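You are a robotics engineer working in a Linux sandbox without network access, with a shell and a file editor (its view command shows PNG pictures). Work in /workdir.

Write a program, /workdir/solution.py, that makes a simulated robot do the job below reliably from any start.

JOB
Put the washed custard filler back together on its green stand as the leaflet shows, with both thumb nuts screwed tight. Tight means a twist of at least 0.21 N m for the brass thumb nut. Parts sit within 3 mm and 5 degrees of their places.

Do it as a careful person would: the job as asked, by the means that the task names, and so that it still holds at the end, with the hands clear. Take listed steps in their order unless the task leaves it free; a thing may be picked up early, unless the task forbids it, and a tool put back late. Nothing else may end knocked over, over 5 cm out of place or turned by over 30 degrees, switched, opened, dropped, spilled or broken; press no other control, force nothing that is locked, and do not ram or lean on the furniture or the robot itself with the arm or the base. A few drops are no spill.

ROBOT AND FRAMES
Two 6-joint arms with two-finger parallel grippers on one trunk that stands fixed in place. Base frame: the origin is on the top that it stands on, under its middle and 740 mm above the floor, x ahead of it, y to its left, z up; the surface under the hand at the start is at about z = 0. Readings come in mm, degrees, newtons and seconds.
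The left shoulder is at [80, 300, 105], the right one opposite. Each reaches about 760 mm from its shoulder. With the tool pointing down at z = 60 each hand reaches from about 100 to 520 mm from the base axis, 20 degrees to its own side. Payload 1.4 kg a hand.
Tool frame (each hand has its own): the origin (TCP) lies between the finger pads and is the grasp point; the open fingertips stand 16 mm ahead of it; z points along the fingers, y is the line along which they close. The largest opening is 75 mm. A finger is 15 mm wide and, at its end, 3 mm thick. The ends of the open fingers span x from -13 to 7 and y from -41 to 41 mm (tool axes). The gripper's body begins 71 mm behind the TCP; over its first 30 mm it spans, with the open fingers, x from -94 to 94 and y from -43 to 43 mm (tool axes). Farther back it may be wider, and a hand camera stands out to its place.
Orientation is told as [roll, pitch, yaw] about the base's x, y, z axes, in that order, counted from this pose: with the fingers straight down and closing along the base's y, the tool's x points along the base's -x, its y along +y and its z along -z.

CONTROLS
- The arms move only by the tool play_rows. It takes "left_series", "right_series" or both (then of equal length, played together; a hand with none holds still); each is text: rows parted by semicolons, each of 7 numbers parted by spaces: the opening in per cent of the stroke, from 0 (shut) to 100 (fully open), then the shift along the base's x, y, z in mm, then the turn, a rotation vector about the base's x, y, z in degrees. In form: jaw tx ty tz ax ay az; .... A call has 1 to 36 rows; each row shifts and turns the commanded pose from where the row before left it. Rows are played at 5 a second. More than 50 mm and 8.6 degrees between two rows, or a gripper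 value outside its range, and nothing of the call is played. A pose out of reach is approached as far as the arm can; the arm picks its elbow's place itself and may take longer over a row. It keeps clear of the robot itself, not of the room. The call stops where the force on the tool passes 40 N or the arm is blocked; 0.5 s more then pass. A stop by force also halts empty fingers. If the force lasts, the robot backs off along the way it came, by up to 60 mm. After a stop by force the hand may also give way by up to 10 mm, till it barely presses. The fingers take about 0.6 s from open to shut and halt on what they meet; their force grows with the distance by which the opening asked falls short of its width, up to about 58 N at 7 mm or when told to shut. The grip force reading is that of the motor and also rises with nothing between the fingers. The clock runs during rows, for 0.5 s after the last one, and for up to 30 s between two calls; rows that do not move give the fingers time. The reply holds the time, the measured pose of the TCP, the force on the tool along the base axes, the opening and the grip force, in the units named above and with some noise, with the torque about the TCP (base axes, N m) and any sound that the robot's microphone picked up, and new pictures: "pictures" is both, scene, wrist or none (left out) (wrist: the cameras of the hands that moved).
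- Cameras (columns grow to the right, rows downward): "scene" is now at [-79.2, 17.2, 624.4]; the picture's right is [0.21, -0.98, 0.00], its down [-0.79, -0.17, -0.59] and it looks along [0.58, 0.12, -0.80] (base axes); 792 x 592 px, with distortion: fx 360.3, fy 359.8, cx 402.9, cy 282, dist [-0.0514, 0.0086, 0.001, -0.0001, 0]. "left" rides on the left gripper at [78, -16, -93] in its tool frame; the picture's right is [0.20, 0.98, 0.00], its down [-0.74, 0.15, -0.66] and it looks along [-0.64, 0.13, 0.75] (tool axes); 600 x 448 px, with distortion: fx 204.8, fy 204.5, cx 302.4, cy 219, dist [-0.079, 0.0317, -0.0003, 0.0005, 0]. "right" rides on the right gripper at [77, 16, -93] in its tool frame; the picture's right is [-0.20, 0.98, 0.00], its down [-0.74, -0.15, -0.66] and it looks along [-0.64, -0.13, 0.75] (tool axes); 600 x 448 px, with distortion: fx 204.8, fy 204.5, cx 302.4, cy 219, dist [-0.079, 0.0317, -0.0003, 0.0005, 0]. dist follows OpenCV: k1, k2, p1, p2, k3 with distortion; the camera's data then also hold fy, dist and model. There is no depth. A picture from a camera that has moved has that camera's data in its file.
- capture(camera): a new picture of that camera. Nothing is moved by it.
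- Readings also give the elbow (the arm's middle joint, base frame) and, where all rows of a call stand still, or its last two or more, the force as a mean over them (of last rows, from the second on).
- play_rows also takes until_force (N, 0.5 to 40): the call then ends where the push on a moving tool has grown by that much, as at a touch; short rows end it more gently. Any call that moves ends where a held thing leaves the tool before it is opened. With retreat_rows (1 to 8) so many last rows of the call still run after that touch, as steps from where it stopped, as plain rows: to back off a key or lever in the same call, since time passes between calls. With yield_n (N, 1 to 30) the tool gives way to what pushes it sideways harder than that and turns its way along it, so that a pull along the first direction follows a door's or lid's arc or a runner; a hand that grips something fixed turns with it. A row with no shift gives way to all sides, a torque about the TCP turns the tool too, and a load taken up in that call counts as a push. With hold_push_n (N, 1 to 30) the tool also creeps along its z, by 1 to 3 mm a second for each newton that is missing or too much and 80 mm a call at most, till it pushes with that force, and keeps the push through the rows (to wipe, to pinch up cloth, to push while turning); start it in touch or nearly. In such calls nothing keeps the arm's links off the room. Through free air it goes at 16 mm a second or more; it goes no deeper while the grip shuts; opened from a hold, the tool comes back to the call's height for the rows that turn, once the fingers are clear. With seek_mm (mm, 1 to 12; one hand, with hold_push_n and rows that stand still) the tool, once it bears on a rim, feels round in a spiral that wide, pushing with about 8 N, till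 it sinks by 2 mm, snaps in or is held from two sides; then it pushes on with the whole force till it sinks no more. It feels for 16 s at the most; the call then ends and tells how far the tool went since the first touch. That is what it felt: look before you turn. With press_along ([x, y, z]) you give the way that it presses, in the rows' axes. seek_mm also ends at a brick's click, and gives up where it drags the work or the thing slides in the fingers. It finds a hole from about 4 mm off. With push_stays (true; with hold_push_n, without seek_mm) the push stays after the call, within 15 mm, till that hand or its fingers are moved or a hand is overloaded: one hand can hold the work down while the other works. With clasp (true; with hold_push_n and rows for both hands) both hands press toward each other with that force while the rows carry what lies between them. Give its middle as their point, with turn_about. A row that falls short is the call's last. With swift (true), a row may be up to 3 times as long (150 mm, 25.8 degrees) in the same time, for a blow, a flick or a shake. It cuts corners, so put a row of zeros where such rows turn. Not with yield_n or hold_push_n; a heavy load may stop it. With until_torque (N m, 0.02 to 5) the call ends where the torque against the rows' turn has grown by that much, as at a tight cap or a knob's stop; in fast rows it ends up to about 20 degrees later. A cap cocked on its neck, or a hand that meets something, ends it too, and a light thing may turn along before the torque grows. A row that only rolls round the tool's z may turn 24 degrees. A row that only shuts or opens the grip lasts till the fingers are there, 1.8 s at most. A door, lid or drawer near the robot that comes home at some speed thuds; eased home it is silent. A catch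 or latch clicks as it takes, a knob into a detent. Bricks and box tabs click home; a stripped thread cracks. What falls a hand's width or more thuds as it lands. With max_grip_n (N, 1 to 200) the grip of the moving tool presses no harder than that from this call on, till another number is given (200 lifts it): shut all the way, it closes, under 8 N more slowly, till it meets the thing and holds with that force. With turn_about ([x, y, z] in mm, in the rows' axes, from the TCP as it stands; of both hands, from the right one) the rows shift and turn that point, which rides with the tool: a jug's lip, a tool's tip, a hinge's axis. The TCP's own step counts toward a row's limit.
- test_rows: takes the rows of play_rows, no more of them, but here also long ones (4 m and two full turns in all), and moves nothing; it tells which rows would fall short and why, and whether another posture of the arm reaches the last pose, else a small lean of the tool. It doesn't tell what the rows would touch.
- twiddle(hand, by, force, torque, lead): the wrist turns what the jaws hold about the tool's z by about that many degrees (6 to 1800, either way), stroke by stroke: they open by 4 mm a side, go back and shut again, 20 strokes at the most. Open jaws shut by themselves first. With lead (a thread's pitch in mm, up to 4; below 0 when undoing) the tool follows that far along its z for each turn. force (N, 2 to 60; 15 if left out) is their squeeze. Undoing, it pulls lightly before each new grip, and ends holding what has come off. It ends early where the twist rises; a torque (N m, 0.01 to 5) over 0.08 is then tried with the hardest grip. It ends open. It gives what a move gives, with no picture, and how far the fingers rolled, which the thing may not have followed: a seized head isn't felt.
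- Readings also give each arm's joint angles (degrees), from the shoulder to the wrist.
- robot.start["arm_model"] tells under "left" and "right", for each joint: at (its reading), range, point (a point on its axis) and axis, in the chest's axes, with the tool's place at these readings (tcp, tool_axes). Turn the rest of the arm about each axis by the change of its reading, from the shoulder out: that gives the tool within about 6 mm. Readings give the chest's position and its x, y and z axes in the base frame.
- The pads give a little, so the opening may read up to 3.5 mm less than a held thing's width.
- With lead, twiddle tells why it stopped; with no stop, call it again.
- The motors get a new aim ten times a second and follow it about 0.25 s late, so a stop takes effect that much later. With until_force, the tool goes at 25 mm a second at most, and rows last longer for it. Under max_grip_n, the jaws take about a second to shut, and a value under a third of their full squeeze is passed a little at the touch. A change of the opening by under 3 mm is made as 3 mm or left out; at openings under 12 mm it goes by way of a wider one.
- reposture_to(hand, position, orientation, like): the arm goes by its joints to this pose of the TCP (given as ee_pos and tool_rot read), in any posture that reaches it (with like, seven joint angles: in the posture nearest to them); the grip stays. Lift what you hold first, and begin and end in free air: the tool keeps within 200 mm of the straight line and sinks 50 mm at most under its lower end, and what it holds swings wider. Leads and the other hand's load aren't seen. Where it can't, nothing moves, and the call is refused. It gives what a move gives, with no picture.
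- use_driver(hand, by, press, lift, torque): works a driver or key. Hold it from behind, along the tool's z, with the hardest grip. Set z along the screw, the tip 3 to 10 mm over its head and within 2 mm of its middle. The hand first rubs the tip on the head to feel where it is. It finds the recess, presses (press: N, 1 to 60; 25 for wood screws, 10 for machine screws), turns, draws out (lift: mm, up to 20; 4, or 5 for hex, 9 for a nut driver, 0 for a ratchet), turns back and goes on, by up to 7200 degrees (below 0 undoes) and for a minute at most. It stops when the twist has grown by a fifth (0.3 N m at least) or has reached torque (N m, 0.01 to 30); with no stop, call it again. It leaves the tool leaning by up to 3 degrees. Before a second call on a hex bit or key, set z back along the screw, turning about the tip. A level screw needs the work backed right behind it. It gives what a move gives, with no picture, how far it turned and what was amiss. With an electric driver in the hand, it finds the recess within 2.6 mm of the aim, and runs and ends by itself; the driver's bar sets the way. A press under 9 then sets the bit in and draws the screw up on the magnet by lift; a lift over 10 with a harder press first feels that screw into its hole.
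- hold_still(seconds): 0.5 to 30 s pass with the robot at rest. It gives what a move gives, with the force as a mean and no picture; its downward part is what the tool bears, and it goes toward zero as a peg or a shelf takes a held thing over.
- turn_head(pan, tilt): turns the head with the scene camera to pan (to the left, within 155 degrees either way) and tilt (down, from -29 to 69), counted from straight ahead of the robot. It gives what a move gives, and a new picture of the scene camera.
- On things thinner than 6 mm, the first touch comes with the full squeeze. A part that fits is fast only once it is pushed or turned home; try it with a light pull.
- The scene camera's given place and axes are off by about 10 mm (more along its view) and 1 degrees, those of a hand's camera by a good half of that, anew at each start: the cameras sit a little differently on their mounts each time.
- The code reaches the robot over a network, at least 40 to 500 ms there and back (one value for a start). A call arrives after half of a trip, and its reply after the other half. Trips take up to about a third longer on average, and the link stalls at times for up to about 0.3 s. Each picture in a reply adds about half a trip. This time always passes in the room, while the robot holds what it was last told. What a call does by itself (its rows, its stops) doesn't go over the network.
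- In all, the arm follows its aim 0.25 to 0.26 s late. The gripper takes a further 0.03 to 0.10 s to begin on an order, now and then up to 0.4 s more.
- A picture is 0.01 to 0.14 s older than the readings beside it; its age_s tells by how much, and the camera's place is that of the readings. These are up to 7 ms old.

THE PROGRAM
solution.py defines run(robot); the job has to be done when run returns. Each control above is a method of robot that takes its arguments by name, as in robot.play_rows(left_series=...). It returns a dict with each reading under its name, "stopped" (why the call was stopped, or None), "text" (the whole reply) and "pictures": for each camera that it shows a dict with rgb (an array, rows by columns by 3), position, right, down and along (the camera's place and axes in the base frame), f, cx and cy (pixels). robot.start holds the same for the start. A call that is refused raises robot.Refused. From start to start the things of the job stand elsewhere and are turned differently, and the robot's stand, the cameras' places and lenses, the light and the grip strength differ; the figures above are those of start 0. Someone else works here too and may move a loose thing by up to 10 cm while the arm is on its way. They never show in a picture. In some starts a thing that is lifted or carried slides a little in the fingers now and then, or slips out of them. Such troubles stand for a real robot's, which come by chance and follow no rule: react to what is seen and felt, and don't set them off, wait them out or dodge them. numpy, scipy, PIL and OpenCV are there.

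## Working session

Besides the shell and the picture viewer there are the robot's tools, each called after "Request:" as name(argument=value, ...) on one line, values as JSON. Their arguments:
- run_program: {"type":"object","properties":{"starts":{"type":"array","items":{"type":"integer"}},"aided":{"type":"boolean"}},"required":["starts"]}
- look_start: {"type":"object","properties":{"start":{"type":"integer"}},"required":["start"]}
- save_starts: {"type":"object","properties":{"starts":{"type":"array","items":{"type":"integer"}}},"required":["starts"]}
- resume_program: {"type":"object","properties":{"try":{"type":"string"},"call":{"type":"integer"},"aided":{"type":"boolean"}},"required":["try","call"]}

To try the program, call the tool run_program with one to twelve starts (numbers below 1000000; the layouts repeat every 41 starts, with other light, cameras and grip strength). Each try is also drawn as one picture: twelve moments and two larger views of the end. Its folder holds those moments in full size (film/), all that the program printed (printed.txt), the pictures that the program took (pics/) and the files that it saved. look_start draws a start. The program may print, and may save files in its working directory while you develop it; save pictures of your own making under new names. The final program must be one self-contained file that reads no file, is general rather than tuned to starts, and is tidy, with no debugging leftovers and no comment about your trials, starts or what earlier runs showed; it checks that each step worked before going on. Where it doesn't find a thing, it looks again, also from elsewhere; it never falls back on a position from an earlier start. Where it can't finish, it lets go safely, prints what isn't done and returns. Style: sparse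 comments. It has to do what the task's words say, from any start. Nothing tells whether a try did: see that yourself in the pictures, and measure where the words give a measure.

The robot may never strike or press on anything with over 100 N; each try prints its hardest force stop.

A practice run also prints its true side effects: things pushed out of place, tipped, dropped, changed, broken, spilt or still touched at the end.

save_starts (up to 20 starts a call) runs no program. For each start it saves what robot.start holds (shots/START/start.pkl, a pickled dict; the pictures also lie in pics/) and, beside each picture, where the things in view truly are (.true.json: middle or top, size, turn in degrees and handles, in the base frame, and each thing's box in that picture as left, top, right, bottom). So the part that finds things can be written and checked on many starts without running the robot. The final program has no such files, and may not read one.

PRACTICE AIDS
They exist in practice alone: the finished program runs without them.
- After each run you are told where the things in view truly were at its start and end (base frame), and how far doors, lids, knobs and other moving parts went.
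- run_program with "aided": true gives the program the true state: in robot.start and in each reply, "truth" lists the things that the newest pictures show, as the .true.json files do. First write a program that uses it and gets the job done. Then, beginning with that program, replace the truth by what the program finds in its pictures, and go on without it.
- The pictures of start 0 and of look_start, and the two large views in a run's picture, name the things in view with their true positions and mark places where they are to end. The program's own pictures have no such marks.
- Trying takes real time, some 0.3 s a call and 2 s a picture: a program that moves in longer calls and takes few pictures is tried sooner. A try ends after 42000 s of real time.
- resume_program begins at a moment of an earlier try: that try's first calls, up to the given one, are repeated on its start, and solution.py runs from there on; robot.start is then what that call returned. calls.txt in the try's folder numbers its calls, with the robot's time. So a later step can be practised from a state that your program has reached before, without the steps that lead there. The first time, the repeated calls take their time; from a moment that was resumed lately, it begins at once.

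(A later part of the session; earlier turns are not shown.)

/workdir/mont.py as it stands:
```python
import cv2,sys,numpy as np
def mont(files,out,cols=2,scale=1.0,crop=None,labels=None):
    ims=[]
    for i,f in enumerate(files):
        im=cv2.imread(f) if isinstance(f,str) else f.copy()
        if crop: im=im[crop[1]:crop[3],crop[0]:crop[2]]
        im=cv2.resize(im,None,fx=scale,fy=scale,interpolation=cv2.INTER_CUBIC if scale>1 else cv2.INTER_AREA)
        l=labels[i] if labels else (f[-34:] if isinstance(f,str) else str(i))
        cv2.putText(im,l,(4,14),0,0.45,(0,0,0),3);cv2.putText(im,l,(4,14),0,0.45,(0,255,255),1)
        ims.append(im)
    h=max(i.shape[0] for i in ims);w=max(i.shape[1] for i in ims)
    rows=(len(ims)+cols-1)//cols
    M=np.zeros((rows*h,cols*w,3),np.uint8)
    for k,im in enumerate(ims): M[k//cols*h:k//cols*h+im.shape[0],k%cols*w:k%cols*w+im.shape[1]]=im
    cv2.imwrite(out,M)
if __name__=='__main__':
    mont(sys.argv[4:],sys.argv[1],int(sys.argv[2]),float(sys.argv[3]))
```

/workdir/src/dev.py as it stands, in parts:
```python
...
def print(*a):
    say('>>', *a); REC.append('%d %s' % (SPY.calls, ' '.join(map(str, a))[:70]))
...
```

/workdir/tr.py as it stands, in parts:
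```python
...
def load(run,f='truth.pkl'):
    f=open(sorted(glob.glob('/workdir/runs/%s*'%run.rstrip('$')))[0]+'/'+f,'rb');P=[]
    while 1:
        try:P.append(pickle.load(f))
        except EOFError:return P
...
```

```bash
cd /workdir && cat src/dev.py src/x0.py src/x3.py log.sh; ls runs | tail -30
```

```text
# ---- dev hooks
import pickle, time, os, sys
np.set_printoptions(precision=2, suppress=True, linewidth=190)
REC = []
def draw(view, items, scale=1.5):
    im = cv2.resize(np.uint8(view.image[..., ::-1].clip(0, 255)), None, fx=scale, fy=scale, interpolation=cv2.INTER_CUBIC)
    for shape, M, col in items:
        for u in (view.project(visible_edges(view, shape, M)[0]) + .5) * scale - .5:
            if 0 <= u[0] < im.shape[1] - 1 and 0 <= u[1] < im.shape[0] - 1: im[int(round(u[1])), int(round(u[0]))] = col
    return im
class Spy:
    def __init__(s, robot, calls=0): s.truth = []; s.r, s.start, s.Refused, s.calls, s.t, s.pics = robot, robot.start, robot.Refused, calls, 0, 0
    def note(s, T):
        s.truth = T
        with open('truth.pkl', 'ab') as f: pickle.dump((s.calls, s.pics, T), f)
    def __getattr__(s, name):
        if name.startswith('_'): raise AttributeError(name)
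        def call(**kw):
            if time.time() - T0 > CAP or s.t > SIMCAP: raise RuntimeError('cap')
            r = getattr(s.r, name)(**kw); s.calls += 1; s.t = r.get('time_s', s.t); s.pics += bool(r.get('pictures'))
            if r.get('truth'): s.note(r['truth'])
            if name == 'test_rows': return r
            if r.get('stopped') and 'torque' not in r['stopped'] or any('reach' in k or 'sound' in k or 'heard' in k for k in r): say('!!', name, r.get('stopped'), {k: str(v)[:100] for k, v in r.items() if 'reach' in k or 'sound' in k or 'heard' in k})
            return r
        return call
SPY = None; T0 = time.time(); CAP = 1500; SIMCAP = 1e9
import builtins, re, traceback
def say(*a):
    with open('log.txt', 'a') as f: builtins.print('[%d %.0fs p%d]' % (SPY.calls, SPY.t, SPY.pics), *a, file=f)
    if ECHO: builtins.print(*a)
ECHO = False
def print(*a):
    say('>>', *a); REC.append('%d %s' % (SPY.calls, ' '.join(map(str, a))[:70]))
def shape_key(shape):
    for k in ('STAND', 'PEDESTAL', 'RAILS', 'LEAFLET', 'LINKS[0]', 'LINKS[1]', 'LINKS[2]', 'palm(1)', 'palm(-1)', 'camera(1)', 'camera(-1)', *('SHAPES["%s"]' % k for k in SHAPES)):
        if eval(k) is shape: return k
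    return 'fingers(%d)' % round(2 * (shape.high[1] - 27))
def keep(tag, view, **more):
    d = dict(tag=tag, image=np.uint8(view.image.clip(0, 255).round()), raw=view.raw, pose=view.pose, focal=view.focal, middle=view.middle, lens=view.lens, call=SPY.calls, truth=SPY.truth, bodies=[(shape_key(s), M) for s, M in view.bodies], **more)
    d.pop('image'); os.makedirs('v', exist_ok=True); pickle.dump(d, open('v/%03d_%s.pkl' % (view.n, tag), 'wb'))
def snap(tag, view, items):
    os.makedirs('o', exist_ok=True); cv2.imwrite('o/%03d_%s.jpg' % (view.n, tag), draw(view, items), [1, 93])
_vi = View.__init__
def vi(s, picture, *a): _vi(s, picture, *a); s.raw = np.asarray(picture['rgb']); s.n = SPY.pics if SPY else 0
View.__init__ = vi
_g = World.gauge
def g(s, view):
    before = inverse(view.eye(s.calibration.x)) @ s.calibration.stand(); ok = _g(s, view); M = s.calibration.stand()
    Q = np.array(quality([view], s.reference, M)); jump = offset(view.pose @ before, M)
    if Q[2] < .18 and not ok: return ok
    if VERBOSE or not ok or length(jump[:3]) > 2.5 and getattr(s, 'ready', 0) and not view.blurred: say('gauge', ok, Q, 'jump', jump, 'stand', M[:2, 3], round(heading(M[:3, 0]), 2))
    snap('stand', view, [(s.reference, M, (0, 255, 255))]); view.maps.clear(); return ok
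World.gauge = g
_r = World.refine
def r(s, view, part, sigma):
    before = part.pose; ok = _r(s, view, part, sigma)
    if sigma != 6 and (VERBOSE or not ok): say('refine', part.kind, ok, np.array(quality([view], part.shape, part.pose)), 'at', part.pose[:3, 3], 'lean %.1f' % lean(part.pose), 'jump', offset(part.pose, before))
    if sigma != 6: snap(part.kind, view, [(part.shape, part.pose, (0, 255, 255))]); keep(part.kind, view, M=part.pose)
    return ok
World.refine = r
_s = Arm.settle
def st(s, M, *a, **k):
    n = SPY.calls; ok = _s(s, M, *a, **k)
    if VERBOSE: say('settle', SPY.calls - n, offset(s.tool(), M))
    return ok
Arm.settle = st
_w = World.weigh
def wg(s, view, arm):
    g0 = arm.grip; ok = _w(s, view, arm); M = view.pose @ inverse(s.calibration.mount(arm.side)) @ arm.grip; F = inverse(s.calibration.stand()) @ M
    if VERBOSE or not ok: say('weigh', arm.held.kind, ok, np.array(quality([view], arm.held.shape, M)), 'jump', offset(arm.grip, g0), 'foot', F[:3, 3], 'up', np.degrees(F[:2, 2]))
    snap('held', view, [(arm.held.shape, M, (0, 255, 255))]); keep('held_' + arm.held.kind, view, M=M, tool=M @ inverse(arm.grip), opening=arm.opening, side=arm.side); return ok
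World.weigh = wg
_se = World.seated
def se(s, view, part, seat, proud):
    r = _se(s, view, part, seat, proud); M = s.calibration.stand() @ (seat if r is None else r)
    say('   q', part.kind, r is not None, np.array(quality([view], part.shape, M)))
    snap('seat', view, [(part.shape, M, (0, 255, 255))]); keep('seat_' + part.kind, view, M=M, S=s.calibration.stand(), seat=seat); return r
World.seated = se
_p = Arm.play
def pl(s, aims=(), still=0, **k):
    ok = _p(s, aims, still, **k)
    with open('plays.pkl', 'ab') as f: pickle.dump(dict(call=SPY.calls, side=s.side, aim=s.aim, q=s.q, force=s.force, moment=s.moment, foot=inverse(s.calibration.stand()) @ s.tool() @ (s.grip if s.held else pose(PAD)), held=s.held and s.held.kind, ok=ok, still=still), f)
    if VERBOSE and (s.held or 'max_grip_n' in k):
        F = inverse(s.calibration.stand()) @ s.tool() @ s.grip if s.held else s.tool()
        say('   play', s.name[0], 'foot' if s.held else 'tool', F[:3, 3], np.degrees(F[:2, 2]).round(1), 'yaw %.1f' % heading(F[:3, 0]), 'pull', s.pull().round(1), 'F', s.force, 'op', s.opening, s.reply[s.name + '_grasp_force'])
    return ok
Arm.play = pl
_pm = plan_move
def plan_move(world, part, places, rise, arms=None, skip=()):
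    t = time.process_time(); r = _pm(world, part, places, rise, arms, skip)
    if VERBOSE and arms: say('plan', part.kind, part.pose[:2, 3].round(), 'cost %.0f' % r[0], '' if r[1] is None else (r[1].name, r[1].solve(r[2]).round(), holdinfo(part, r[2])), '%.1fs' % (time.process_time() - t))
    return r
def holdinfo(part, T):
    H = inverse(part.pose) @ T; t = np.degrees(np.arctan2(-H[2, 0], -H[2, 2]))
    return '%.0f' % t + ('/%.0f' % apply(H, PAD)[1] if part.kind in STRIPS else '') + 'f' * bool(abs(H[2, 1]) > .7)
VERBOSE = True
def inventory(w): say('parts', [(p.kind, *p.pose[:3, 3].round().astype(int).tolist(), round(float(p.match), 1)) for p in w.parts], 'missing', w.missing(), list(w.fixtures))
def checkpoint(job, tag):
    w = job.world
    d = dict(clamped=job.clamped, calls=SPY.calls, pics=SPY.pics, cal=job.calibration.__dict__, has=w.has_stand, bound=w.bound, start=job.robot.start,
             parts=[{k: (v.name if k == 'arm' and v else v) for k, v in p.__dict__.items() if k != 'shape'} for p in w.parts], fixtures={k: v[1] for k, v in w.fixtures.items()},
             arms=[{k: v for k, v in a.__dict__.items() if k not in ('robot', 'calibration', 'held', 'reply')} for a in job.arms])
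    pickle.dump(d, open('ck_%s.pkl' % tag, 'wb')); say('checkpoint', tag)
def restore(robot, path):
    global SPY
    d = pickle.load(open(path, 'rb')); SPY = Spy(robot, d['calls']); SPY.pics = d['pics']; SPY.start = d['start']; job = Job(SPY); w = job.world
    job.calibration.__dict__.update(d['cal']); w.has_stand, w.bound = d['has'], d['bound']; w.fixtures = {k: (dict(rails=RAILS, leaflet=LEAFLET)[k], M) for k, M in d['fixtures'].items()}
    for a, e in zip(job.arms, d['arms']): a.sent = forward(a.side, e['aim']); a.__dict__.update(e); a.reply = {}
    for e in d['parts']:
        p = Part(e['kind'], e['pose']); p.__dict__.update(e); w.parts.append(p)
        if p.arm: p.arm = [a for a in job.arms if a.name == p.arm][0]; p.arm.held = p
    job.clamped = d.get('clamped', False); w.ready = 1
    return job
def fresh(robot):
    global SPY
    SPY = Spy(robot); return Job(SPY)
def truths(job, name='', zmin=-99):
    T = {(t['name'].split()[-1], *[round(v, 1) for v in t['centre']], round(t['tilt'])) for a in job.arms for t in a.reply.get('truth', []) if name in t['name'] and t['centre'][2] > zmin}
    return sorted(T)
def logged(cls, name, show=lambda a, r: r):
    f = getattr(cls, name)
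    def w(*a, **k):
        r = f(*a, **k); say(name, show(a, r)); return r
    setattr(cls, name, w)
logged(Job, 'on_seat', lambda a, r: (a[2].kind, float(a[3][1, 3]), r if r is None else round(float(r), 1)))
logged(Job, 'push'); logged(Screwer, 'run_down', lambda a, r: (r, a[0].arm.name, a[0].sweep, a[0].tilt, a[0].nut.seat[2, 3].round(2))); logged(Screwer, 'tighten', lambda a, r: round(r))
logged(Job, 'pick', lambda a, r: (a[1].kind, r.name, a[1].origin[:3, 3].round().tolist(), holdinfo(Part(a[1].kind, r.grip), pose())))
logged(Job, 'put_down')
logged(Job, 'enter', lambda a, r: (a[1].held.kind, r is not None and offset(r, a[2])[[0, 1, 5]].round(1))); logged(Job, 'lower', lambda a, r: a[0].foot(a[1])[:3, 3].round(1))
_fo = Arm.follow
def fo(s, path, *a, **k):
    u = s.unsure; ok = _fo(s, path, *a, **k)
    with open('follow.pkl', 'ab') as f: pickle.dump(dict(call=SPY.calls, side=s.side, miss=offset(s.tool(), s.reach(path[-1])), dq=s.angles() - path[-1], q=s.q, pull=s.pull(), n=len(path), held=s.held and s.held.kind, ok=ok, unsure=u, room=s.room(path[-1])), f)
    return ok
Arm.follow = fo
_ad = World.adopt
def ad(s, part):
    if getattr(s, 'ready', 0): say('adopt', part.kind, part.middle().round(), 'lean %.0f match %.2f' % (lean(part.pose), part.match))
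    _ad(s, part)
World.adopt = ad
_sc = World.scan
def sc(s, view):
    m = s.missing(); t = time.process_time(); _sc(s, view)
    if m:
        say('scan', 'head' if view.blurred else 'hand', m, '->', s.missing(), '%.1fs' % (time.process_time() - t))
        snap('scan', s.prepare(view, s.parts), [(p.shape, p.pose, (0, 0, 255) if p.doubted else (0, 255, 255)) for p in s.parts]); keep('scan', view, blurred=view.blurred)
    view.maps.clear()
World.scan = sc
_su = Worker.survey
def su(s):
    if not getattr(s.world, 'ready', 0): _su(s); inventory(s.world); checkpoint(s, 'ready'); s.world.ready = 1
Worker.survey = su
_fi = Job.fill
ONLY = None
def fi(s, kind):
    if ONLY and kind not in ONLY: return
    if s.free(kind) or kind == 'nut' and not s.clamped: _fi(s, kind); checkpoint(s, kind)
    if kind == UNTIL: raise Trouble('until')
Job.fill = fi
UNTIL = None
_run, _Job = run, Job
def whole(job):
    global Job
    Job = lambda robot: job
    try: _run(SPY)
    except Exception: say(traceback.format_exc()); REC.append(traceback.format_exc()[-120:])
    builtins.print(' | '.join(REC)[-500:], 'cpu %.0f wall %.0f rss %d' % (time.process_time(), time.time() - T0, __import__('resource').getrusage(0).ru_maxrss / 1000))
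logged(Worker, 'back_off'); logged(World, 'doubt', lambda a, r: (a[1].kind, a[1].middle().round().tolist(), sys._getframe(2).f_code.co_name))
logged(Job, 'relay', lambda a, r: (a[1].kind, r, a[1].middle().round().tolist(), round(lean(a[1].pose))))
# practice drops: DROPS = {kind: share of the way to the stand}
DROPS = {}
_ar = Job.arrive
def ar(s, arm, seat):
    kind = arm.held.kind
    if kind in DROPS:
        share = DROPS.pop(kind); q = arm.solve(s.aimed(arm, seat, max(FITS[kind].entry + 14, 124)))
        try: path = arm.swing(Planner(s.world, arm).route(q))
        except Trouble: return _ar(s, arm, seat)
        path = path[:max(int(share * len(path)), 1)]; s.move(arm, path); say('DROP', kind, apply(arm.tool() @ arm.grip, arm.held.shape.centre).round())
        arm.set_jaw(FITS[kind].width + 14); raise Lost('dropped')
    return _ar(s, arm, seat)
Job.arrive = ar
def practice(job, chance=.7):
    g = np.random.default_rng(int(job.robot.start['pictures']['scene']['rgb'].sum()) + SEED)
    for kind in STEPS:
        if g.random() < chance * (.5 if kind in ('gasket', 'plate') else 1): DROPS[kind] = g.uniform(.1, .85)
    job.clamped = True
SEED = 0
START = int((re.findall(r'start(\d+)', os.getcwd()) or [0])[0])

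def run(robot):
    global VERBOSE, UNTIL, CAP
    VERBOSE = False; UNTIL = None; CAP = 4000
    whole(fresh(robot))

def run(robot):
    global VERBOSE, UNTIL, CAP, SEED, ONLY, SIMCAP
    VERBOSE = False; UNTIL = None; CAP = 4500; SEED = 0
    job = fresh(robot); job.clamped = True
    if START % 41 == 10: ONLY = ['nut']; CAP = 1500
    else: practice(job)
    whole(job)
#!/bin/bash
# log.sh RUNPREFIX [grep pattern]
for d in /workdir/runs/$1*; do echo "== $(basename $d)"; cat $d/log.txt | sed 's/  */ /g; s/\[ /[/g; s/ \]/]/g; s/array//g; s/np.float64//g; s/np\.//g; s/\.0,/,/g' | tr -d "'" | grep -E "${2:-.}" | cut -c1-${3:-200}; done
055_start10
055_start11
055_start13
055_start14
055_start2
055_start23
055_start24
055_start27
055_start36
055_start9
056_start10
057_start10
057_start13
057_start36
057_start44
057_start45
057_start48
057_start51
057_start77
058_start10
058_start12
058_start15
058_start16
058_start18
058_start20
058_start21
058_start3
058_start4
058_start51
058_start7
```

```bash
cd /workdir && ./log.sh 058_start16 . 170 | head -90
```

```text
== 058_start16
[3 12s p1] scan head [gasket, plate, rack, bar, valve, piston, barrel, nut, nozzle] -> [barrel] 9.0s
[16 93s p12] scan head [gasket, plate, rack, bar, valve, piston, barrel, nut, nozzle] -> [] 9.2s
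[16 93s p12] parts [(gasket, 307, -113, 16, 1.6), (plate, 396, -113, 17, 1.4), (rack, 330, 499, -2, 1.6), (bar, 214, -39, 1, 1.8), (valve, 298, 428, 25, 2.7), (valve, 298
[16 93s p12] checkpoint ready
[26 134s p15] pick (gasket, left, [309, -112, 19.0], 27/-66)
[27 138s p15] DROP gasket [399. -2. 212.]
[28 139s p15] >> dropped
[32 146s p16] doubt (gasket, [399, -2, 2.0], recover)
[32 146s p16] scan hand [gasket] -> [gasket] 0.2s
[34 152s p17] adopt gasket [400. -6. 24.] lean 0 match 1.45
[34 152s p17] scan head [gasket] -> [] 0.8s
[44 182s p20] pick (gasket, left, [402, -6, 24.0], 24/48)
[94 330s p46] enter (gasket, ([-0.1, -0.1, -0.]))
[105 386s p53] lower [0.3 -2.4 90.9]
[108 391s p54] q gasket True [0.93 0.88 0.57]
[109 398s p55] q gasket True [0.82 0.87 0.9]
[110 403s p56] q gasket True [0.95 0.89 0.88]
[110 403s p56] on_seat (gasket, 0, 5.8)
[110 403s p56] >> the gasket is not right down
[121 435s p59] pick (gasket, left, [348, 212, 87.0], -17/31)
[122 437s p60] >> the left arm was stopped: it fell short
[123 439s p60] >> a straight move is out of reach
[124 441s p60] >> a straight move is out of reach
[125 442s p60] >> a straight move is out of reach
[126 444s p60] >> a straight move is out of reach
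[127 445s p60] >> a straight move is out of reach
[128 447s p60] >> a straight move is out of reach
[129 448s p60] >> a straight move is out of reach
[130 450s p60] >> a straight move is out of reach
[130 450s p60] >> Giving up: too many tries have failed
[130 450s p60] >> no free way for the left arm
[131 453s p60] >> a straight move is out of reach
[132 455s p60] >> a straight move is out of reach
[132 455s p60] >> Not done: the hands are not clear
[132 455s p60] >> Not done: 1 x gasket not in place, 3 x nozzle not in place, 3 x valve not in place, 3 x barrel not in place, 1 x plate not in place, 2 x nut not in plac
```

```bash
cd /workdir && ./log.sh 058_start21 . 170 | head -70
```

```text
== 058_start21
[3 12s p1] scan head [gasket, plate, rack, bar, valve, piston, barrel, nut, nozzle] -> [] 8.2s
[16 87s p12] scan head [gasket, plate, rack, bar, valve, piston, barrel, nut, nozzle] -> [] 8.7s
[16 87s p12] parts [(gasket, 302, -313, 17, 1.5), (plate, 391, -314, 15, 1.4), (rack, 325, 296, 0, 1.5), (bar, 552, -346, 2, 1.8), (valve, 295, 297, 24, 2.2), (valve, 295
[16 87s p12] checkpoint ready
[17 105s p13] gauge True [0.65 0.64 1.] jump [2.43 -0.79 0.24 -0.06 -0.25 -0.08] stand [346.06 10.05] 0.0
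[24 124s p15] pick (gasket, right, [302, -313, 16.0], 31/66)
[26 135s p17] gauge True [0.78 0.32 0.37] jump [-13.24 -1.41 -5.03 -0.73 0.74 0.12] stand [355.99 9.33] -0.03
[74 282s p46] enter (gasket, False)
[84 310s p48] put_down None
[84 310s p48] >> the gasket does not go in
[87 324s p49] gauge True [0.75 0.54 0.76] jump [12.39 -2.7 0.61 -0.17 -0.67 -0.06] stand [351.21 10.] -0.29
[89 331s p50] gauge True [0.58 0.22 0.82] jump [2.81 -0.37 -1.06 -0.13 0.02 -0.18] stand [349.46 10.24] -0.12
[93 340s p50] pick (gasket, right, [308, -312, 16.0], 31/-66)
[95 351s p52] gauge True [0.78 0.42 0.39] jump [-5.37 -2.64 -2.69 -0.6 0.72 0.03] stand [350.15 10.57] -0.09
[144 503s p81] enter (gasket, False)
[154 531s p83] put_down None
[154 531s p83] >> the gasket does not go in
[157 544s p84] gauge True [0.74 0.51 0.78] jump [3.63 -1.35 -0.02 -0.1 -0.32 -0.12] stand [349.49 10.89] -0.08
[165 567s p86] pick (gasket, right, [303, -310, 16.0], 31/66)
[167 577s p88] gauge True [0.78 0.41 0.39] jump [-5.88 -2.04 -2.48 -0.52 0.71 0.14] stand [349.85 11.57] -0.02
[215 724s p117] enter (gasket, False)
[225 753s p119] put_down None
[225 753s p119] >> the gasket does not go in
[228 766s p120] gauge True [0.76 0.52 0.75] jump [4.16 -1.22 0.55 -0.07 -0.37 -0.26] stand [349.26 11.64] 0.05
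[234 783s p121] pick (gasket, right, [302, -312, 16.0], 31/-66)
[236 792s p123] gauge True [0.79 0.77 0.42] jump [-2.99 -1.44 -1.56 -0.34 0.4 0.06] stand [349.55 11.62] 0.04
[284 940s p152] enter (gasket, False)
[294 968s p154] put_down None
[294 968s p154] >> the gasket does not go in
[303 998s p156] pick (gasket, right, [301, -311, 16.0], 31/67)
[305 1008s p158] gauge True [0.78 0.7 0.39] jump [-2.91 -1.22 -1.79 -0.35 0.44 0.04] stand [349.52 11.71] 0.04
[352 1152s p187] enter (gasket, False)
[362 1180s p189] put_down None
[362 1180s p189] >> the gasket does not go in
[373 1215s p192] pick (gasket, right, [304, -314, 16.0], 17/66)
[374 1221s p193] gauge True [0.81 0.71 0.45] jump [6.12 0.34 4.01 0.3 -0.7 0.04] stand [347.72 12.18] -0.06
[375 1224s p194] gauge True [0.77 0.79 0.57] jump [2.8 -0.47 -1.29 -0.03 -0.03 -0.17] stand [347.14 12.38] -0.02
[379 1237s p196] enter (gasket, ([-0.3, 0.3, 0.]))
[385 1264s p199] lower [0.1 0.4 84.2]
[388 1268s p200] q gasket True [0.87 0.88 0.76]
[388 1268s p200] on_seat (gasket, 0, -0.3)
[388 1268s p200] checkpoint gasket
[389 1274s p201] gauge True [0.47 0.66 0.25] jump [-0.73 2.47 -0.5 0.37 0.04 0.1] stand [345.55 13.67] -0.04
[396 1293s p203] pick (nozzle, right, [115, 134, -1.0], 10)
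[397 1296s p203] DROP nozzle [310. 9. 146.]
[398 1298s p203] >> dropped
[402 1304s p204] doubt (nozzle, [310, 7, 25.0], recover)
[402 1304s p204] gauge True [0.76 0.81 0.49] jump [2.84 2.37 0.67 0.37 -0.33 -0.52] stand [345.17 14.] 0.42
[402 1304s p204] scan hand [nozzle] -> [nozzle] 2.0s
[404 1313s p205] adopt nozzle [175. -49. 14.] lean 76 match 1.50
[404 1313s p205] scan head [nozzle] -> [] 1.9s
[414 1346s p208] pick (nozzle, left, [536, 247, 2.0], 17)
[417 1359s p209] enter (nozzle, ([-0.2, -0.3, 0.]))
[417 1359s p209] lower [-0.7 -0.8 74.1]
[420 1364s p210] q nozzle True [0.85 0.52 0.88]
[420 1364s p210] on_seat (nozzle, 0, 1.5)
[428 1390s p213] pick (nozzle, left, [377, 473, 0.0], 9)
[431 1404s p214] enter (nozzle, ([-0.4, -0.2, -0.]))
[432 1405s p214] lower [-2.1 74.9 72.]
[435 1410s p215] q nozzle True [0.88 0.51 0.97]
[435 1410s p215] on_seat (nozzle, 76, 0.7)
[444 1438s p217] pick (nozzle, left, [151, -57, 8.0], 60)
[447 1451s p218] enter (nozzle, ([-0.6, -0.3, -0.]))
[448 1452s p218] lower [-0.6 -75.2 73.2]
[451 1457s p219] q nozzle True [0.67 0.22 0.43]
[451 1457s p219] on_seat (nozzle, -76, -0.1)
[451 1457s p219] checkpoint nozzle
[460 1484s p221] pick (valve, left, [294, 299, 24.0], 17)
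[461 1487s p221] DROP valve [381. 204. 139.]
```

```bash
cd /workdir && cat pt.py; cat acc2.py; cat tr.py; ls runs/058_start21 runs/058_start21/o | head -60; cat runs/058_start21/printed.txt | head -30 | cut -c1-300
```

```text
import pickle,sys,glob
def loads(f):
    with open(f,'rb') as h:
        while 1:
            try: yield pickle.load(h)
            except EOFError: return
for d in sorted(glob.glob('/workdir/runs/'+sys.argv[1]+'*')):
    seen={}
    for c,p,T in loads(d+'/truth.pkl'):
        for t in T:
            if sys.argv[2] in t['name'] and float(sys.argv[3])<t['centre'][2]<float(sys.argv[4]):
                seen.setdefault((*[round(v) for v in t['centre']],t['tilt']),c)
    print(d[-9:],' '.join('%d:%s'%(c,str(k).replace(' ','')) for k,c in seen.items()))
import sys,glob,pickle,os
from tr import load
from lib import *
np.set_printoptions(precision=1,suppress=True,linewidth=200)
def rows(d):
    if not os.path.exists(d+'/ck_gasket.pkl'): return
    ck=pickle.load(open(d+'/ck_gasket.pkl','rb'));c=Calibration();c.__dict__.update(ck['cal']);S=c.stand();TS={};s=None
    f=open(d+'/truth.pkl','rb')
    while 1:
        try: n,p,T=pickle.load(f)
        except EOFError: break
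        s=next((t for t in T if 'stand' in t['name']),s);TS[n]=s
    for f in sorted(glob.glob(d+'/v/*held_*')):
        v=pickle.load(open(f,'rb'));k=f.split('_')[-1][:-4]
        X=apply(v['M'],SHAPES[k].centre);e=apply(inverse(S),X);s=TS[v['call']]
        ts=[t for t in v['truth'] if t['name'].endswith(k)]
        if not ts: continue
        t=min(ts,key=lambda t:length(t['centre']-X));r=S[:3,:3].T@(np.array(t['centre'])-[*s['centre'][:2],0])
        yield f,k,v,e-r,lean(v['M']),t['tilt']
if __name__=='__main__':
  for run in sys.argv[1:]:
    for d in sorted(glob.glob('/workdir/runs/%s*'%run)):
        out=[];last=None;n=0
        for f,k,v,err,l,t in rows(d):
            G=inverse(v['tool'])@v['M'];n+=1
            if last and last[0]==k and v['call']-last[2]<7:
                j=offset(G,last[1]);j[:3]=apply(G@inverse(last[1]),PAD)-PAD
                if length(j[:3])>1.5 or length(j[3:5])>2.5: out.append('%d %s JUMP%s'%(v['call'],k,j[:5].round().astype(int).tolist()))
            if length(err)>2.3 or abs(min(l,180-l)-min(t,180-t))>3: out.append('%d %s err%s l%.0f/%d'%(v['call'],k,err.round().astype(int).tolist(),l,t))
            last=k,G,v['call']
        print(d[14:],n,'; '.join(out[:7]).replace(', ',','))
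import pickle,sys,numpy as np,glob
def load(run,f='truth.pkl'):
    f=open(sorted(glob.glob('/workdir/runs/%s*'%run.rstrip('$')))[0]+'/'+f,'rb');P=[]
    while 1:
        try:P.append(pickle.load(f))
        except EOFError:return P
if __name__=='__main__':
    # tr.py RUN name from to : true place in the stand's frame (foot) of things whose place changes
    run,name,a,b=sys.argv[1:5];S=None;seen=set();last=-1
    for c,p,T in load(run):
        for t in T:
            if 'stand' in t['name']: S=t
        for t in T:
            k=(t['name'],*t['centre'],t['tilt'])
            if name in t['name'] and k not in seen:
                seen.add(k)
                if int(a)<=c<=int(b):
                    y=np.radians(S['yaw']+90);d=np.subtract(t['centre'],S['centre'])
                    print(c,'p%d'%p,t['name'].split()[-1],[int(v) for v in t['centre']],'rel %.0f %.0f'%(d[0]*np.cos(y)+d[1]*np.sin(y),-d[0]*np.sin(y)+d[1]*np.cos(y)),'yaw %.0f tilt %.0f'%(t['yaw'],t['tilt']))
runs/058_start21:
calls.txt
ck_barrel.pkl
ck_gasket.pkl
ck_nozzle.pkl
ck_plate.pkl
ck_ready.pkl
ck_valve.pkl
film
film.png
follow.pkl
log.txt
o
pics
plays.pkl
printed.txt
solution.py
truth.pkl
v

runs/058_start21/o:
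000_stand.jpg
001_scan.jpg
001_stand.jpg
002_stand.jpg
003_stand.jpg
004_stand.jpg
005_stand.jpg
006_stand.jpg
007_stand.jpg
008_stand.jpg
009_stand.jpg
010_stand.jpg
011_stand.jpg
012_scan.jpg
012_stand.jpg
013_gasket.jpg
013_stand.jpg
015_gasket.jpg
015_stand.jpg
016_held.jpg
017_held.jpg
017_stand.jpg
018_held.jpg
019_held.jpg
020_held.jpg
021_held.jpg
022_held.jpg
023_held.jpg
024_held.jpg
025_held.jpg
026_held.jpg
027_held.jpg
028_held.jpg
029_held.jpg
030_held.jpg
031_held.jpg
032_held.jpg
033_held.jpg
034_held.jpg
84 the gasket does not go in | 154 the gasket does not go in | 225 the gasket does not go in | 294 the gasket does not go in | 362 the gasket does not go in | 398 dropped | 462 dropped | 523 dropped | 611 the nut has shifted | 621 dropped | 635 the nut cannot be taken as planned | 657 no way to brin
```

```bash
cd /workdir && cat src/p1_geo.py | sed -n 1,125p
```

```text
"""Puts the custard filler together on its stand.

Parts are found by fitting their outlines to the pictures. The stand doubles as the gauge by
which the errors of arms and cameras are learned. Units are mm and degrees throughout.
"""
import re
from collections import namedtuple
from functools import lru_cache
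from itertools import chain, islice, permutations, product

import cv2
import numpy as np
from scipy.spatial import ConvexHull
from scipy.spatial.transform import Rotation

RNG = np.random.default_rng(0)
UP = np.array([0., 0., 1.])


# ---------------------------------------------------------------- poses

def pose(p=(0, 0, 0), R=np.eye(3)):
    M = np.eye(4)
    M[:3, :3], M[:3, 3] = R, p
    return M


def inverse(M):
    return pose(-M[:3, :3].T @ M[:3, 3], M[:3, :3].T)


def apply(M, X):
    return np.asarray(X, float) @ M[:3, :3].T + M[:3, 3]


def about(axis, angle):
    c, s = np.cos(np.radians(angle)), np.sin(np.radians(angle))
    i, j = (axis + 1) % 3, (axis + 2) % 3
    R = np.eye(3)
    R[i, i], R[i, j], R[j, i], R[j, j] = c, -s, s, c
    return R


def turn(vector):
    return Rotation.from_rotvec(vector, degrees=True).as_matrix()


def nudge(M, d):
    """M shifted by d[:3] and turned by d[3:] about its own origin, in the outer axes."""
    return pose(M[:3, 3] + d[:3], turn(d[3:]) @ M[:3, :3])


def offset(A, B):
    """The d for which nudge(B, d) is A."""
    spin = Rotation.from_matrix(A[:3, :3] @ B[:3, :3].T).as_rotvec(degrees=True)
    return np.r_[A[:3, 3] - B[:3, 3], spin]


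def shifted(M, d):
    return pose(M[:3, 3] + d, M[:3, :3])


def heading(v):
    return np.degrees(np.arctan2(v[1], v[0]))


def lean(M):
    return np.degrees(np.arccos(np.clip(M[2, 2], -1, 1)))


def length(v):
    return np.linalg.norm(v, axis=-1)


def spread(*sigmas):
    return np.diag(np.square(np.array(sigmas, float)))


# ---------------------------------------------------------------- kinematics

SIDES = {'left': 1, 'right': -1}
FLIP = np.diag([-1., 1., -1.])
TCP = np.array([-44, 0, -166.3])
FOREARM = np.array([245., 0., 60.])
Q_MIN = np.array([-144., -84., 22., -84., 6., -114.7])
Q_MAX = np.array([169., 114., 171., 84.8, 174., 114.7])


def links(side, q):
    """Poses of upper arm, forearm, wrist and tool."""
    R = about(2, -side * q[0])
    upper = pose([60, 300 * side, 105] + 20 * R[:, 0], R @ about(1, q[1]))
    fore = pose(apply(upper, 264 * UP), R @ about(1, q[1] + q[2] - 90))
    wrist = pose(apply(fore, FOREARM), R @ about(1, q[1] + q[2] + q[3] - 180))
    R = wrist[:3, :3] @ about(0, side * (q[4] - 90)) @ about(2, side * q[5])
    return upper, fore, wrist, pose(apply(wrist, -74 * UP) + R @ TCP, R @ FLIP)


def forward(side, q):
    return links(side, q)[3]


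def wrist_point(side, M):
    """Where the last two joint axes meet, from the top of the arm's base."""
    return M[..., :3, 3] - M[..., :3, :3] @ FLIP @ TCP - [60, 300 * side, 105]


def joints(side, M):
    """Joint angles for tool poses (..., 4, 4); NaN beyond the arm's length."""
    R, w = M[..., :3, :3] @ FLIP, wrist_point(side, M)
    swing = np.arctan2(w[..., 1], w[..., 0])
    c, s = np.cos(swing)[..., None], np.sin(swing)[..., None]
    outward, across = c * R[..., 0, :] + s * R[..., 1, :], c * R[..., 1, :] - s * R[..., 0, :]
    pitch = np.arctan2(outward[..., 2], R[..., 2, 2])
    x = np.hypot(w[..., 0], w[..., 1]) - 20 + 74 * np.sin(pitch)
    z = w[..., 2] + 74 * np.cos(pitch)
    fore = length(FOREARM)
    k = (x * x + z * z - 264 ** 2 - fore ** 2) / (2 * 264 * fore)
    bend = np.arccos(np.where(abs(k) < 1, k, np.nan))
    shoulder = np.arctan2(x, z) - np.arctan2(fore * np.sin(bend), 264 + fore * np.cos(bend))
    elbow = bend + np.arctan2(FOREARM[2], FOREARM[0])
    return np.degrees(np.stack([
        -side * swing, shoulder, elbow, pitch + np.pi - shoulder - elbow,
        np.pi / 2 - side * np.arcsin(np.clip(across[..., 2], -1, 1)),
        side * np.arctan2(across[..., 0], across[..., 1])], -1))
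```

```bash
cd /workdir && python pt.py 058_start21 stand 0 200 | cut -c1-600; python tr.py 058_start21 gasket 16 80 | head -30; cd runs/058_start21/o; python /workdir/mont.py /tmp/m.png 3 0.62 013_stand.jpg 015_stand.jpg 016_held.jpg 017_stand.jpg 017_held.jpg 018_held.jpg
```

```text
8_start21 1:(347,14,84,0)
24 p15 gasket [304, -310, 58] rel -43 -324 yaw -90 tilt 0
25 p16 gasket [284, 14, 184] rel -63 0 yaw -90 tilt 0
26 p17 gasket [405, 18, 181] rel 58 4 yaw -89 tilt 7
27 p18 gasket [356, 12, 188] rel 9 -2 yaw -90 tilt 1
28 p18 gasket [359, 11, 178] rel 12 -3 yaw -90 tilt 1
29 p18 gasket [357, 12, 180] rel 10 -2 yaw -90 tilt 1
30 p19 gasket [358, 12, 171] rel 11 -2 yaw -90 tilt 1
31 p20 gasket [359, 14, 181] rel 12 0 yaw -90 tilt 1
32 p20 gasket [359, 13, 175] rel 12 -1 yaw -90 tilt 1
33 p20 gasket [357, 13, 177] rel 10 -1 yaw -89 tilt 1
35 p22 gasket [360, 14, 180] rel 13 0 yaw -90 tilt 1
36 p22 gasket [358, 12, 178] rel 11 -2 yaw -90 tilt 1
37 p23 gasket [357, 12, 171] rel 10 -2 yaw -90 tilt 1
38 p24 gasket [358, 14, 179] rel 11 0 yaw -90 tilt 2
39 p24 gasket [358, 12, 175] rel 11 -2 yaw -90 tilt 0
40 p25 gasket [358, 13, 171] rel 11 -1 yaw -90 tilt 1
41 p26 gasket [359, 14, 179] rel 12 0 yaw -90 tilt 1
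42 p26 gasket [358, 13, 177] rel 11 -1 yaw -90 tilt 0
44 p28 gasket [360, 14, 178] rel 13 0 yaw -90 tilt 1
45 p28 gasket [359, 12, 175] rel 12 -2 yaw -90 tilt 0
46 p29 gasket [357, 11, 171] rel 10 -3 yaw -90 tilt 1
47 p30 gasket [359, 13, 180] rel 12 -1 yaw -90 tilt 1
48 p30 gasket [359, 13, 177] rel 12 -1 yaw -90 tilt 0
50 p32 gasket [360, 13, 180] rel 13 -1 yaw -90 tilt 1
51 p32 gasket [357, 13, 178] rel 10 -1 yaw -90 tilt 1
52 p32 gasket [359, 12, 176] rel 12 -2 yaw -90 tilt 0
53 p33 gasket [359, 13, 171] rel 12 -1 yaw -90 tilt 1
54 p34 gasket [360, 15, 179] rel 13 1 yaw -90 tilt 1
56 p34 gasket [359, 11, 177] rel 12 -3 yaw -90 tilt 0
57 p35 gasket [358, 11, 171] rel 11 -3 yaw -90 tilt 1
```

View /tmp/m.png

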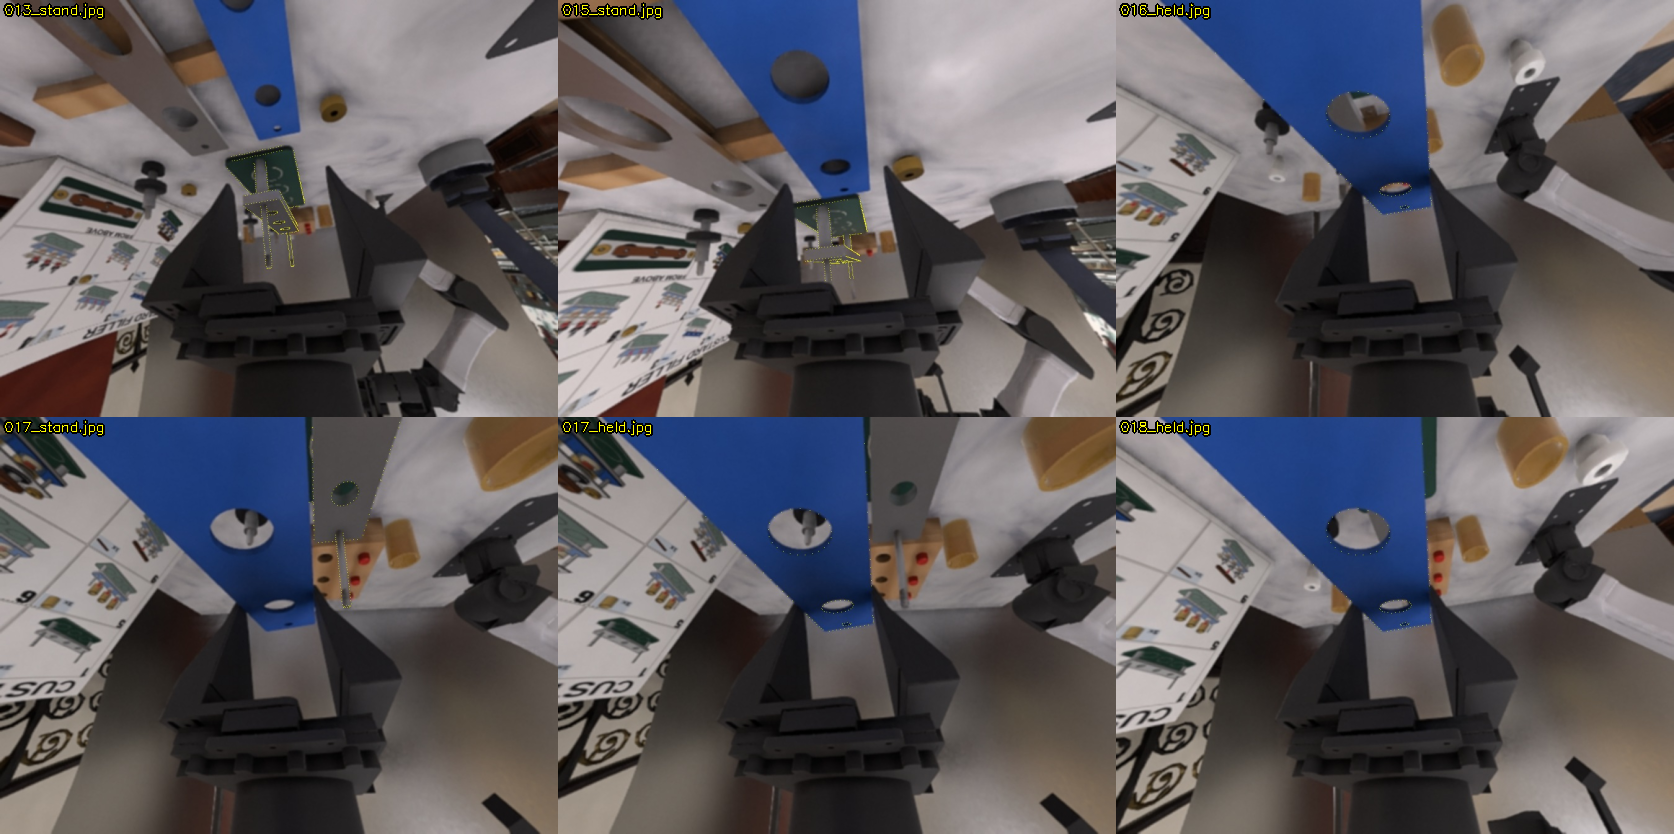

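```bash
cd /workdir && cat > /tmp/a.py <<'E'
from tr import load
import numpy as np
np.set_printoptions(precision=1,suppress=True,linewidth=200)
for p in load('058_start21','plays.pkl'):
    if p['call'] in (*range(3,29),87,89,94,95,96,166,167,168,374,375,376): print(p['call'],p['side'],p['q'],(p['aim']-p['q']),p['force'],p['foot'][:3,3],p['ok'])
import pickle
from lib import *
for t in ('ready','gasket','plate'):
    ck=pickle.load(open('/workdir/runs/058_start21/ck_%s.pkl'%t,'rb'));x=ck['cal']['x'];print(t,x[30:36],x[48:54],x[54:60],x[66:], np.sqrt(np.diag(ck['cal']['P']))[30:36])
E
./py /tmp/a.py; grep -n "" runs/058_start21/calls.txt | sed -n 25,28p | cut -c1-300
```

```text
4 1 [42.9 19.  68.2 80.1 76.7 -5.6] [ 0.3  0.3 -0.5  0.7 -0.2 -0.6] [-2.7  2.4 -2.4] [-47.3  18.6 177.6] True
5 1 [ 33.8 -27.2 115.4  54.1  89.1  10.1] [ 0.2 -0.8  0.8 -0.8  1.  -0.1] [ 0.8 -0.9  1.9] [-77.1 130.8 185.6] True
6 1 [ 39.4 -36.2 144.8  15.5  89.6  30.7] [ 0.7 -0.7  0.8 -0.8  1.3  0.6] [ 0.8 -0.3  1.5] [-71.2  77.6 129. ] True
7 1 [ 64.    1.3  95.1  55.8 110.4  33.4] [ 0.3  0.5 -0.7  0.7  1.1  0.5] [ 0.   2.6 -3. ] [-98.7 -22.6 165.9] True
8 1 [ 75.3  -6.2 109.2  51.2 130.  -82.6] [ 0.2 -1.3  1.1 -1.1  0.7 -1.3] [ 0.5 -2.5  2.2] [-69.4  14.5 206.5] True
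9 1 [ -0.6 -42.1  89.7  43.2  89.1   0.4] [ 0.2 -0.3 -0.7 -1.4  0.1  0.7] [ 0.1 -0.9 -1.2] [-60.6 285.6 467.7] True
10 -1 [ 62.3  28.2  57.2  80.  100.4  38.3] [ 0.8  0.9 -1.1  1.3  1.5  0.9] [-0.6 -3.1 -1.6] [-88.8  53.3 165. ] True
11 -1 [40.3 -7.9 98.5 69.  98.2 33.8] [-0.3 -1.4  1.1 -0.8  1.  -0.6] [0.5 2.1 2. ] [ -74.2 -145.   168.8] True
12 -1 [ 44.2 -45.9 143.1  33.8  84.1  51. ] [ 0.1 -0.4  0.3 -0.6 -0.2  0.2] [0.2 0.8 1.7] [-141.5 -114.4  118.3] True
13 -1 [10.9 14.2 78.1 79.1 54.5  6.3] [-0.4  0.8 -1.2  1.1 -0.6 -1. ] [-3.7  0.3 -1.6] [   6.4 -154.3  191.7] True
14 -1 [ 70.4 -30.3 142.4  25.9 115.7 -84.6] [ 0.4 -1.3  1.1 -1.2  0.4 -1. ] [0.4 0.9 0.2] [ -74.9 -105.9  121.3] True
15 -1 [ -0.3 -43.1  89.   36.9  89.9   3. ] [ 0.2 -0.1 -0.9  1.5  0.1  0.7] [-0.1  1.4  0.3] [ -44.1 -316.   476.6] True
17 -1 [  2.4  -9.4 113.1  71.5  60.1 -84.9] [-0.1  0.7  0.3  1.2 -1.  -1.4] [-0.8 -0.7  0.5] [ -45.3 -254.3  114.8] True
18 -1 [  1.1  -7.8 126.3  56.7  59.5 -86. ] [-0.5  0.4  0.8 -0.7 -1.  -0.8] [-0.5  0.4  0.7] [ -43.9 -256.6   52.4] True
19 -1 [  1.8  -6.9 128.4  53.6  60.8 -84.9] [ 0.6  0.7  0.6 -0.4  0.6  0.5] [ 1.  -1.2  1.6] [ -44.3 -258.5   39.5] True
20 -1 [  2.3  -7.  128.4  53.6  60.8 -85.1] [ 0.3  0.7  0.5 -0.2  0.4  0.5] [-0.8 -0.6  2.2] [ -44.  -256.1   39.9] True
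21 -1 [  1.7  -5.5 130.1  51.2  60.1 -85.6] [-0.9  0.4  1.  -0.7 -1.2 -1. ] [0.3 0.  1.2] [ -44.6 -255.5   27.5] True
22 -1 [  1.4  -4.8 131.1  49.8  60.  -85.8] [ 0.4  0.3  0.9 -0.9  0.6  0.6] [-0.5 -0.8  1.6] [ -44.4 -257.8   21.5] True
23 -1 [  1.5  -4.7 131.2  49.5  60.  -85.8] [ 0.4  0.3  0.8 -0.5  0.6  0.5] [-1.3 -0.3  1.3] [ -43.5 -257.7   20.8] True
24 -1 [  1.3  -7.9 124.1  59.6  60.  -85.8] [ 0.1 -1.  -0.9  0.6 -0.2 -0.1] [ 0.1  0.6 -2. ] [ -44.4 -324.5   55.9] True
25 -1 [ 57.5  20.8  64.6  63.   73.3 -25.7] [ 0.6  0.9 -0.9  0.7 -0.6  0.9] [-0.9 -2.5 -2.8] [-62.8   0.6 182.8] True
26 -1 [ 46.   45.9  24.1  77.2  73.8 -39.4] [-0.3 -0.2  1.6 -0.3 -0.8 -0.5] [-2.7 -2.1 -0.9] [ 68.6   2.7 184.3] True
27 -1 [ 49.4  35.1  41.4  73.9  70.5 -33.2] [ 0.3 -1.9  0.5 -1.  -1.   0.5] [4.5 3.5 2. ] [ -1.9  -0.6 183. ] True
28 -1 [ 49.2  34.4  44.9  71.4  70.9 -33.3] [ 0.4 -2.5  1.6 -1.4  0.4  0.6] [4.6 3.7 2.4] [  1.3  -1.1 172.9] True
87 -1 [ -19.2   -4.   106.5   79.4   75.4 -107.1] [-0.6  0.6 -1.   0.9 -0.6 -0.9] [-1.1  2.9 -2.3] [ -51.5 -386.1  115. ] True
89 -1 [  2.1  -6.3 127.9  53.4  61.  -84.7] [ 0.2  0.5  0.7 -0.4  0.2  0.5] [-0.1 -0.2  1.4] [ -42.1 -258.    39.5] True
94 -1 [ 56.9  21.3  64.2  63.   74.2 -26.7] [ 0.5  1.  -1.4 -0.   0.3 -0.3] [-1.5 -3.4 -2.9] [-61.   -0.3 181.2] True
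95 -1 [ 45.6  45.1  25.7  76.   75.5 -39.9] [-0.3  1.  -0.7  0.6  0.2 -0.5] [-3.4 -2.9 -1.7] [ 68.9  -0.8 184.1] True
96 -1 [ 49.7  34.9  42.3  72.9  70.7 -33.1] [ 0.3 -2.5  1.3 -1.3 -0.7 -0.5] [3.3 3.7 2.4] [  0.4   0.7 181.5] True
166 -1 [ 56.9  22.3  62.2  64.5  73.1 -26. ] [ 0.5  0.5 -0.4 -1.1 -0.4  1. ] [-1.4 -3.4 -2.2] [-63.8   0.2 181.9] True
167 -1 [ 45.7  46.1  23.3  77.2  75.  -39.5] [-0.2  0.5  0.6 -0.2 -0.6 -0.7] [-3.3 -1.9 -1.5] [ 67.5  -0.2 184.2] True
168 -1 [ 49.8  36.7  38.5  75.   70.9 -32.2] [ 0.2 -3.2  2.8 -2.1 -0.8  0.6] [3.6 4.  2.6] [ -0.8   2.1 182.3] True
374 -1 [ 48.4   9.3  76.3  77.1  79.2 -38.1] [ 0.6  0.9  0.2  0.7 -0.8 -0.7] [-0.3 -1.3  0. ] [-63.3  -1.1 180.7] True
375 -1 [ 36.7  30.5  47.8  82.2  81.3 -50.7] [-0.4  0.6 -0.6  0.4  0.3 -0.6] [-4.2 -1.7 -3.4] [ 67.3   0.2 181.2] True
376 -1 [ 41.7  20.4  61.7  82.5  77.7 -44.3] [ 0.3 -1.4  0.2  0.1 -0.8  0.6] [3.3 1.9 2. ] [ -3.9  -1.2 181.4] True
ready [-0.4  0.7  1.1  3.5 -0.9 -2.8] [-2.   3.2 -6.3 -0.1  0.1  0.2] [16.7 -3.1 -1.   0.4 -1.1 -0. ] [12.6  9.8  0.  -0.   0.  -0.3] [0.5 0.2 0.3 0.3 0.1 0.2]
gasket [ 0.4  1.3 -0.5  4.8 -1.2 -2.1] [-2.3  3.5 -6.6 -0.   0.3  0.2] [18.9 -5.9 -6.7  0.1 -1.3  0. ] [11.6 13.7  0.  -0.   0.  -0.3] [0.5 0.1 0.1 0.1 0.1 0.2]
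plate [ 0.1  1.3 -0.6  4.8 -1.  -2.2] [-2.   3.3 -6.6 -0.   0.2  0.1] [18.4 -5.7 -7.1  0.2 -1.3 -0. ] [12.  11.5  0.  -0.   0.  -0.1] [0.5 0.1 0.1 0.1 0.  0.2]
25:25 131.5 s play_rows
26:26 135.1 s play_rows
27:27 137.9 s play_rows
28:28 141.1 s play_rows
```

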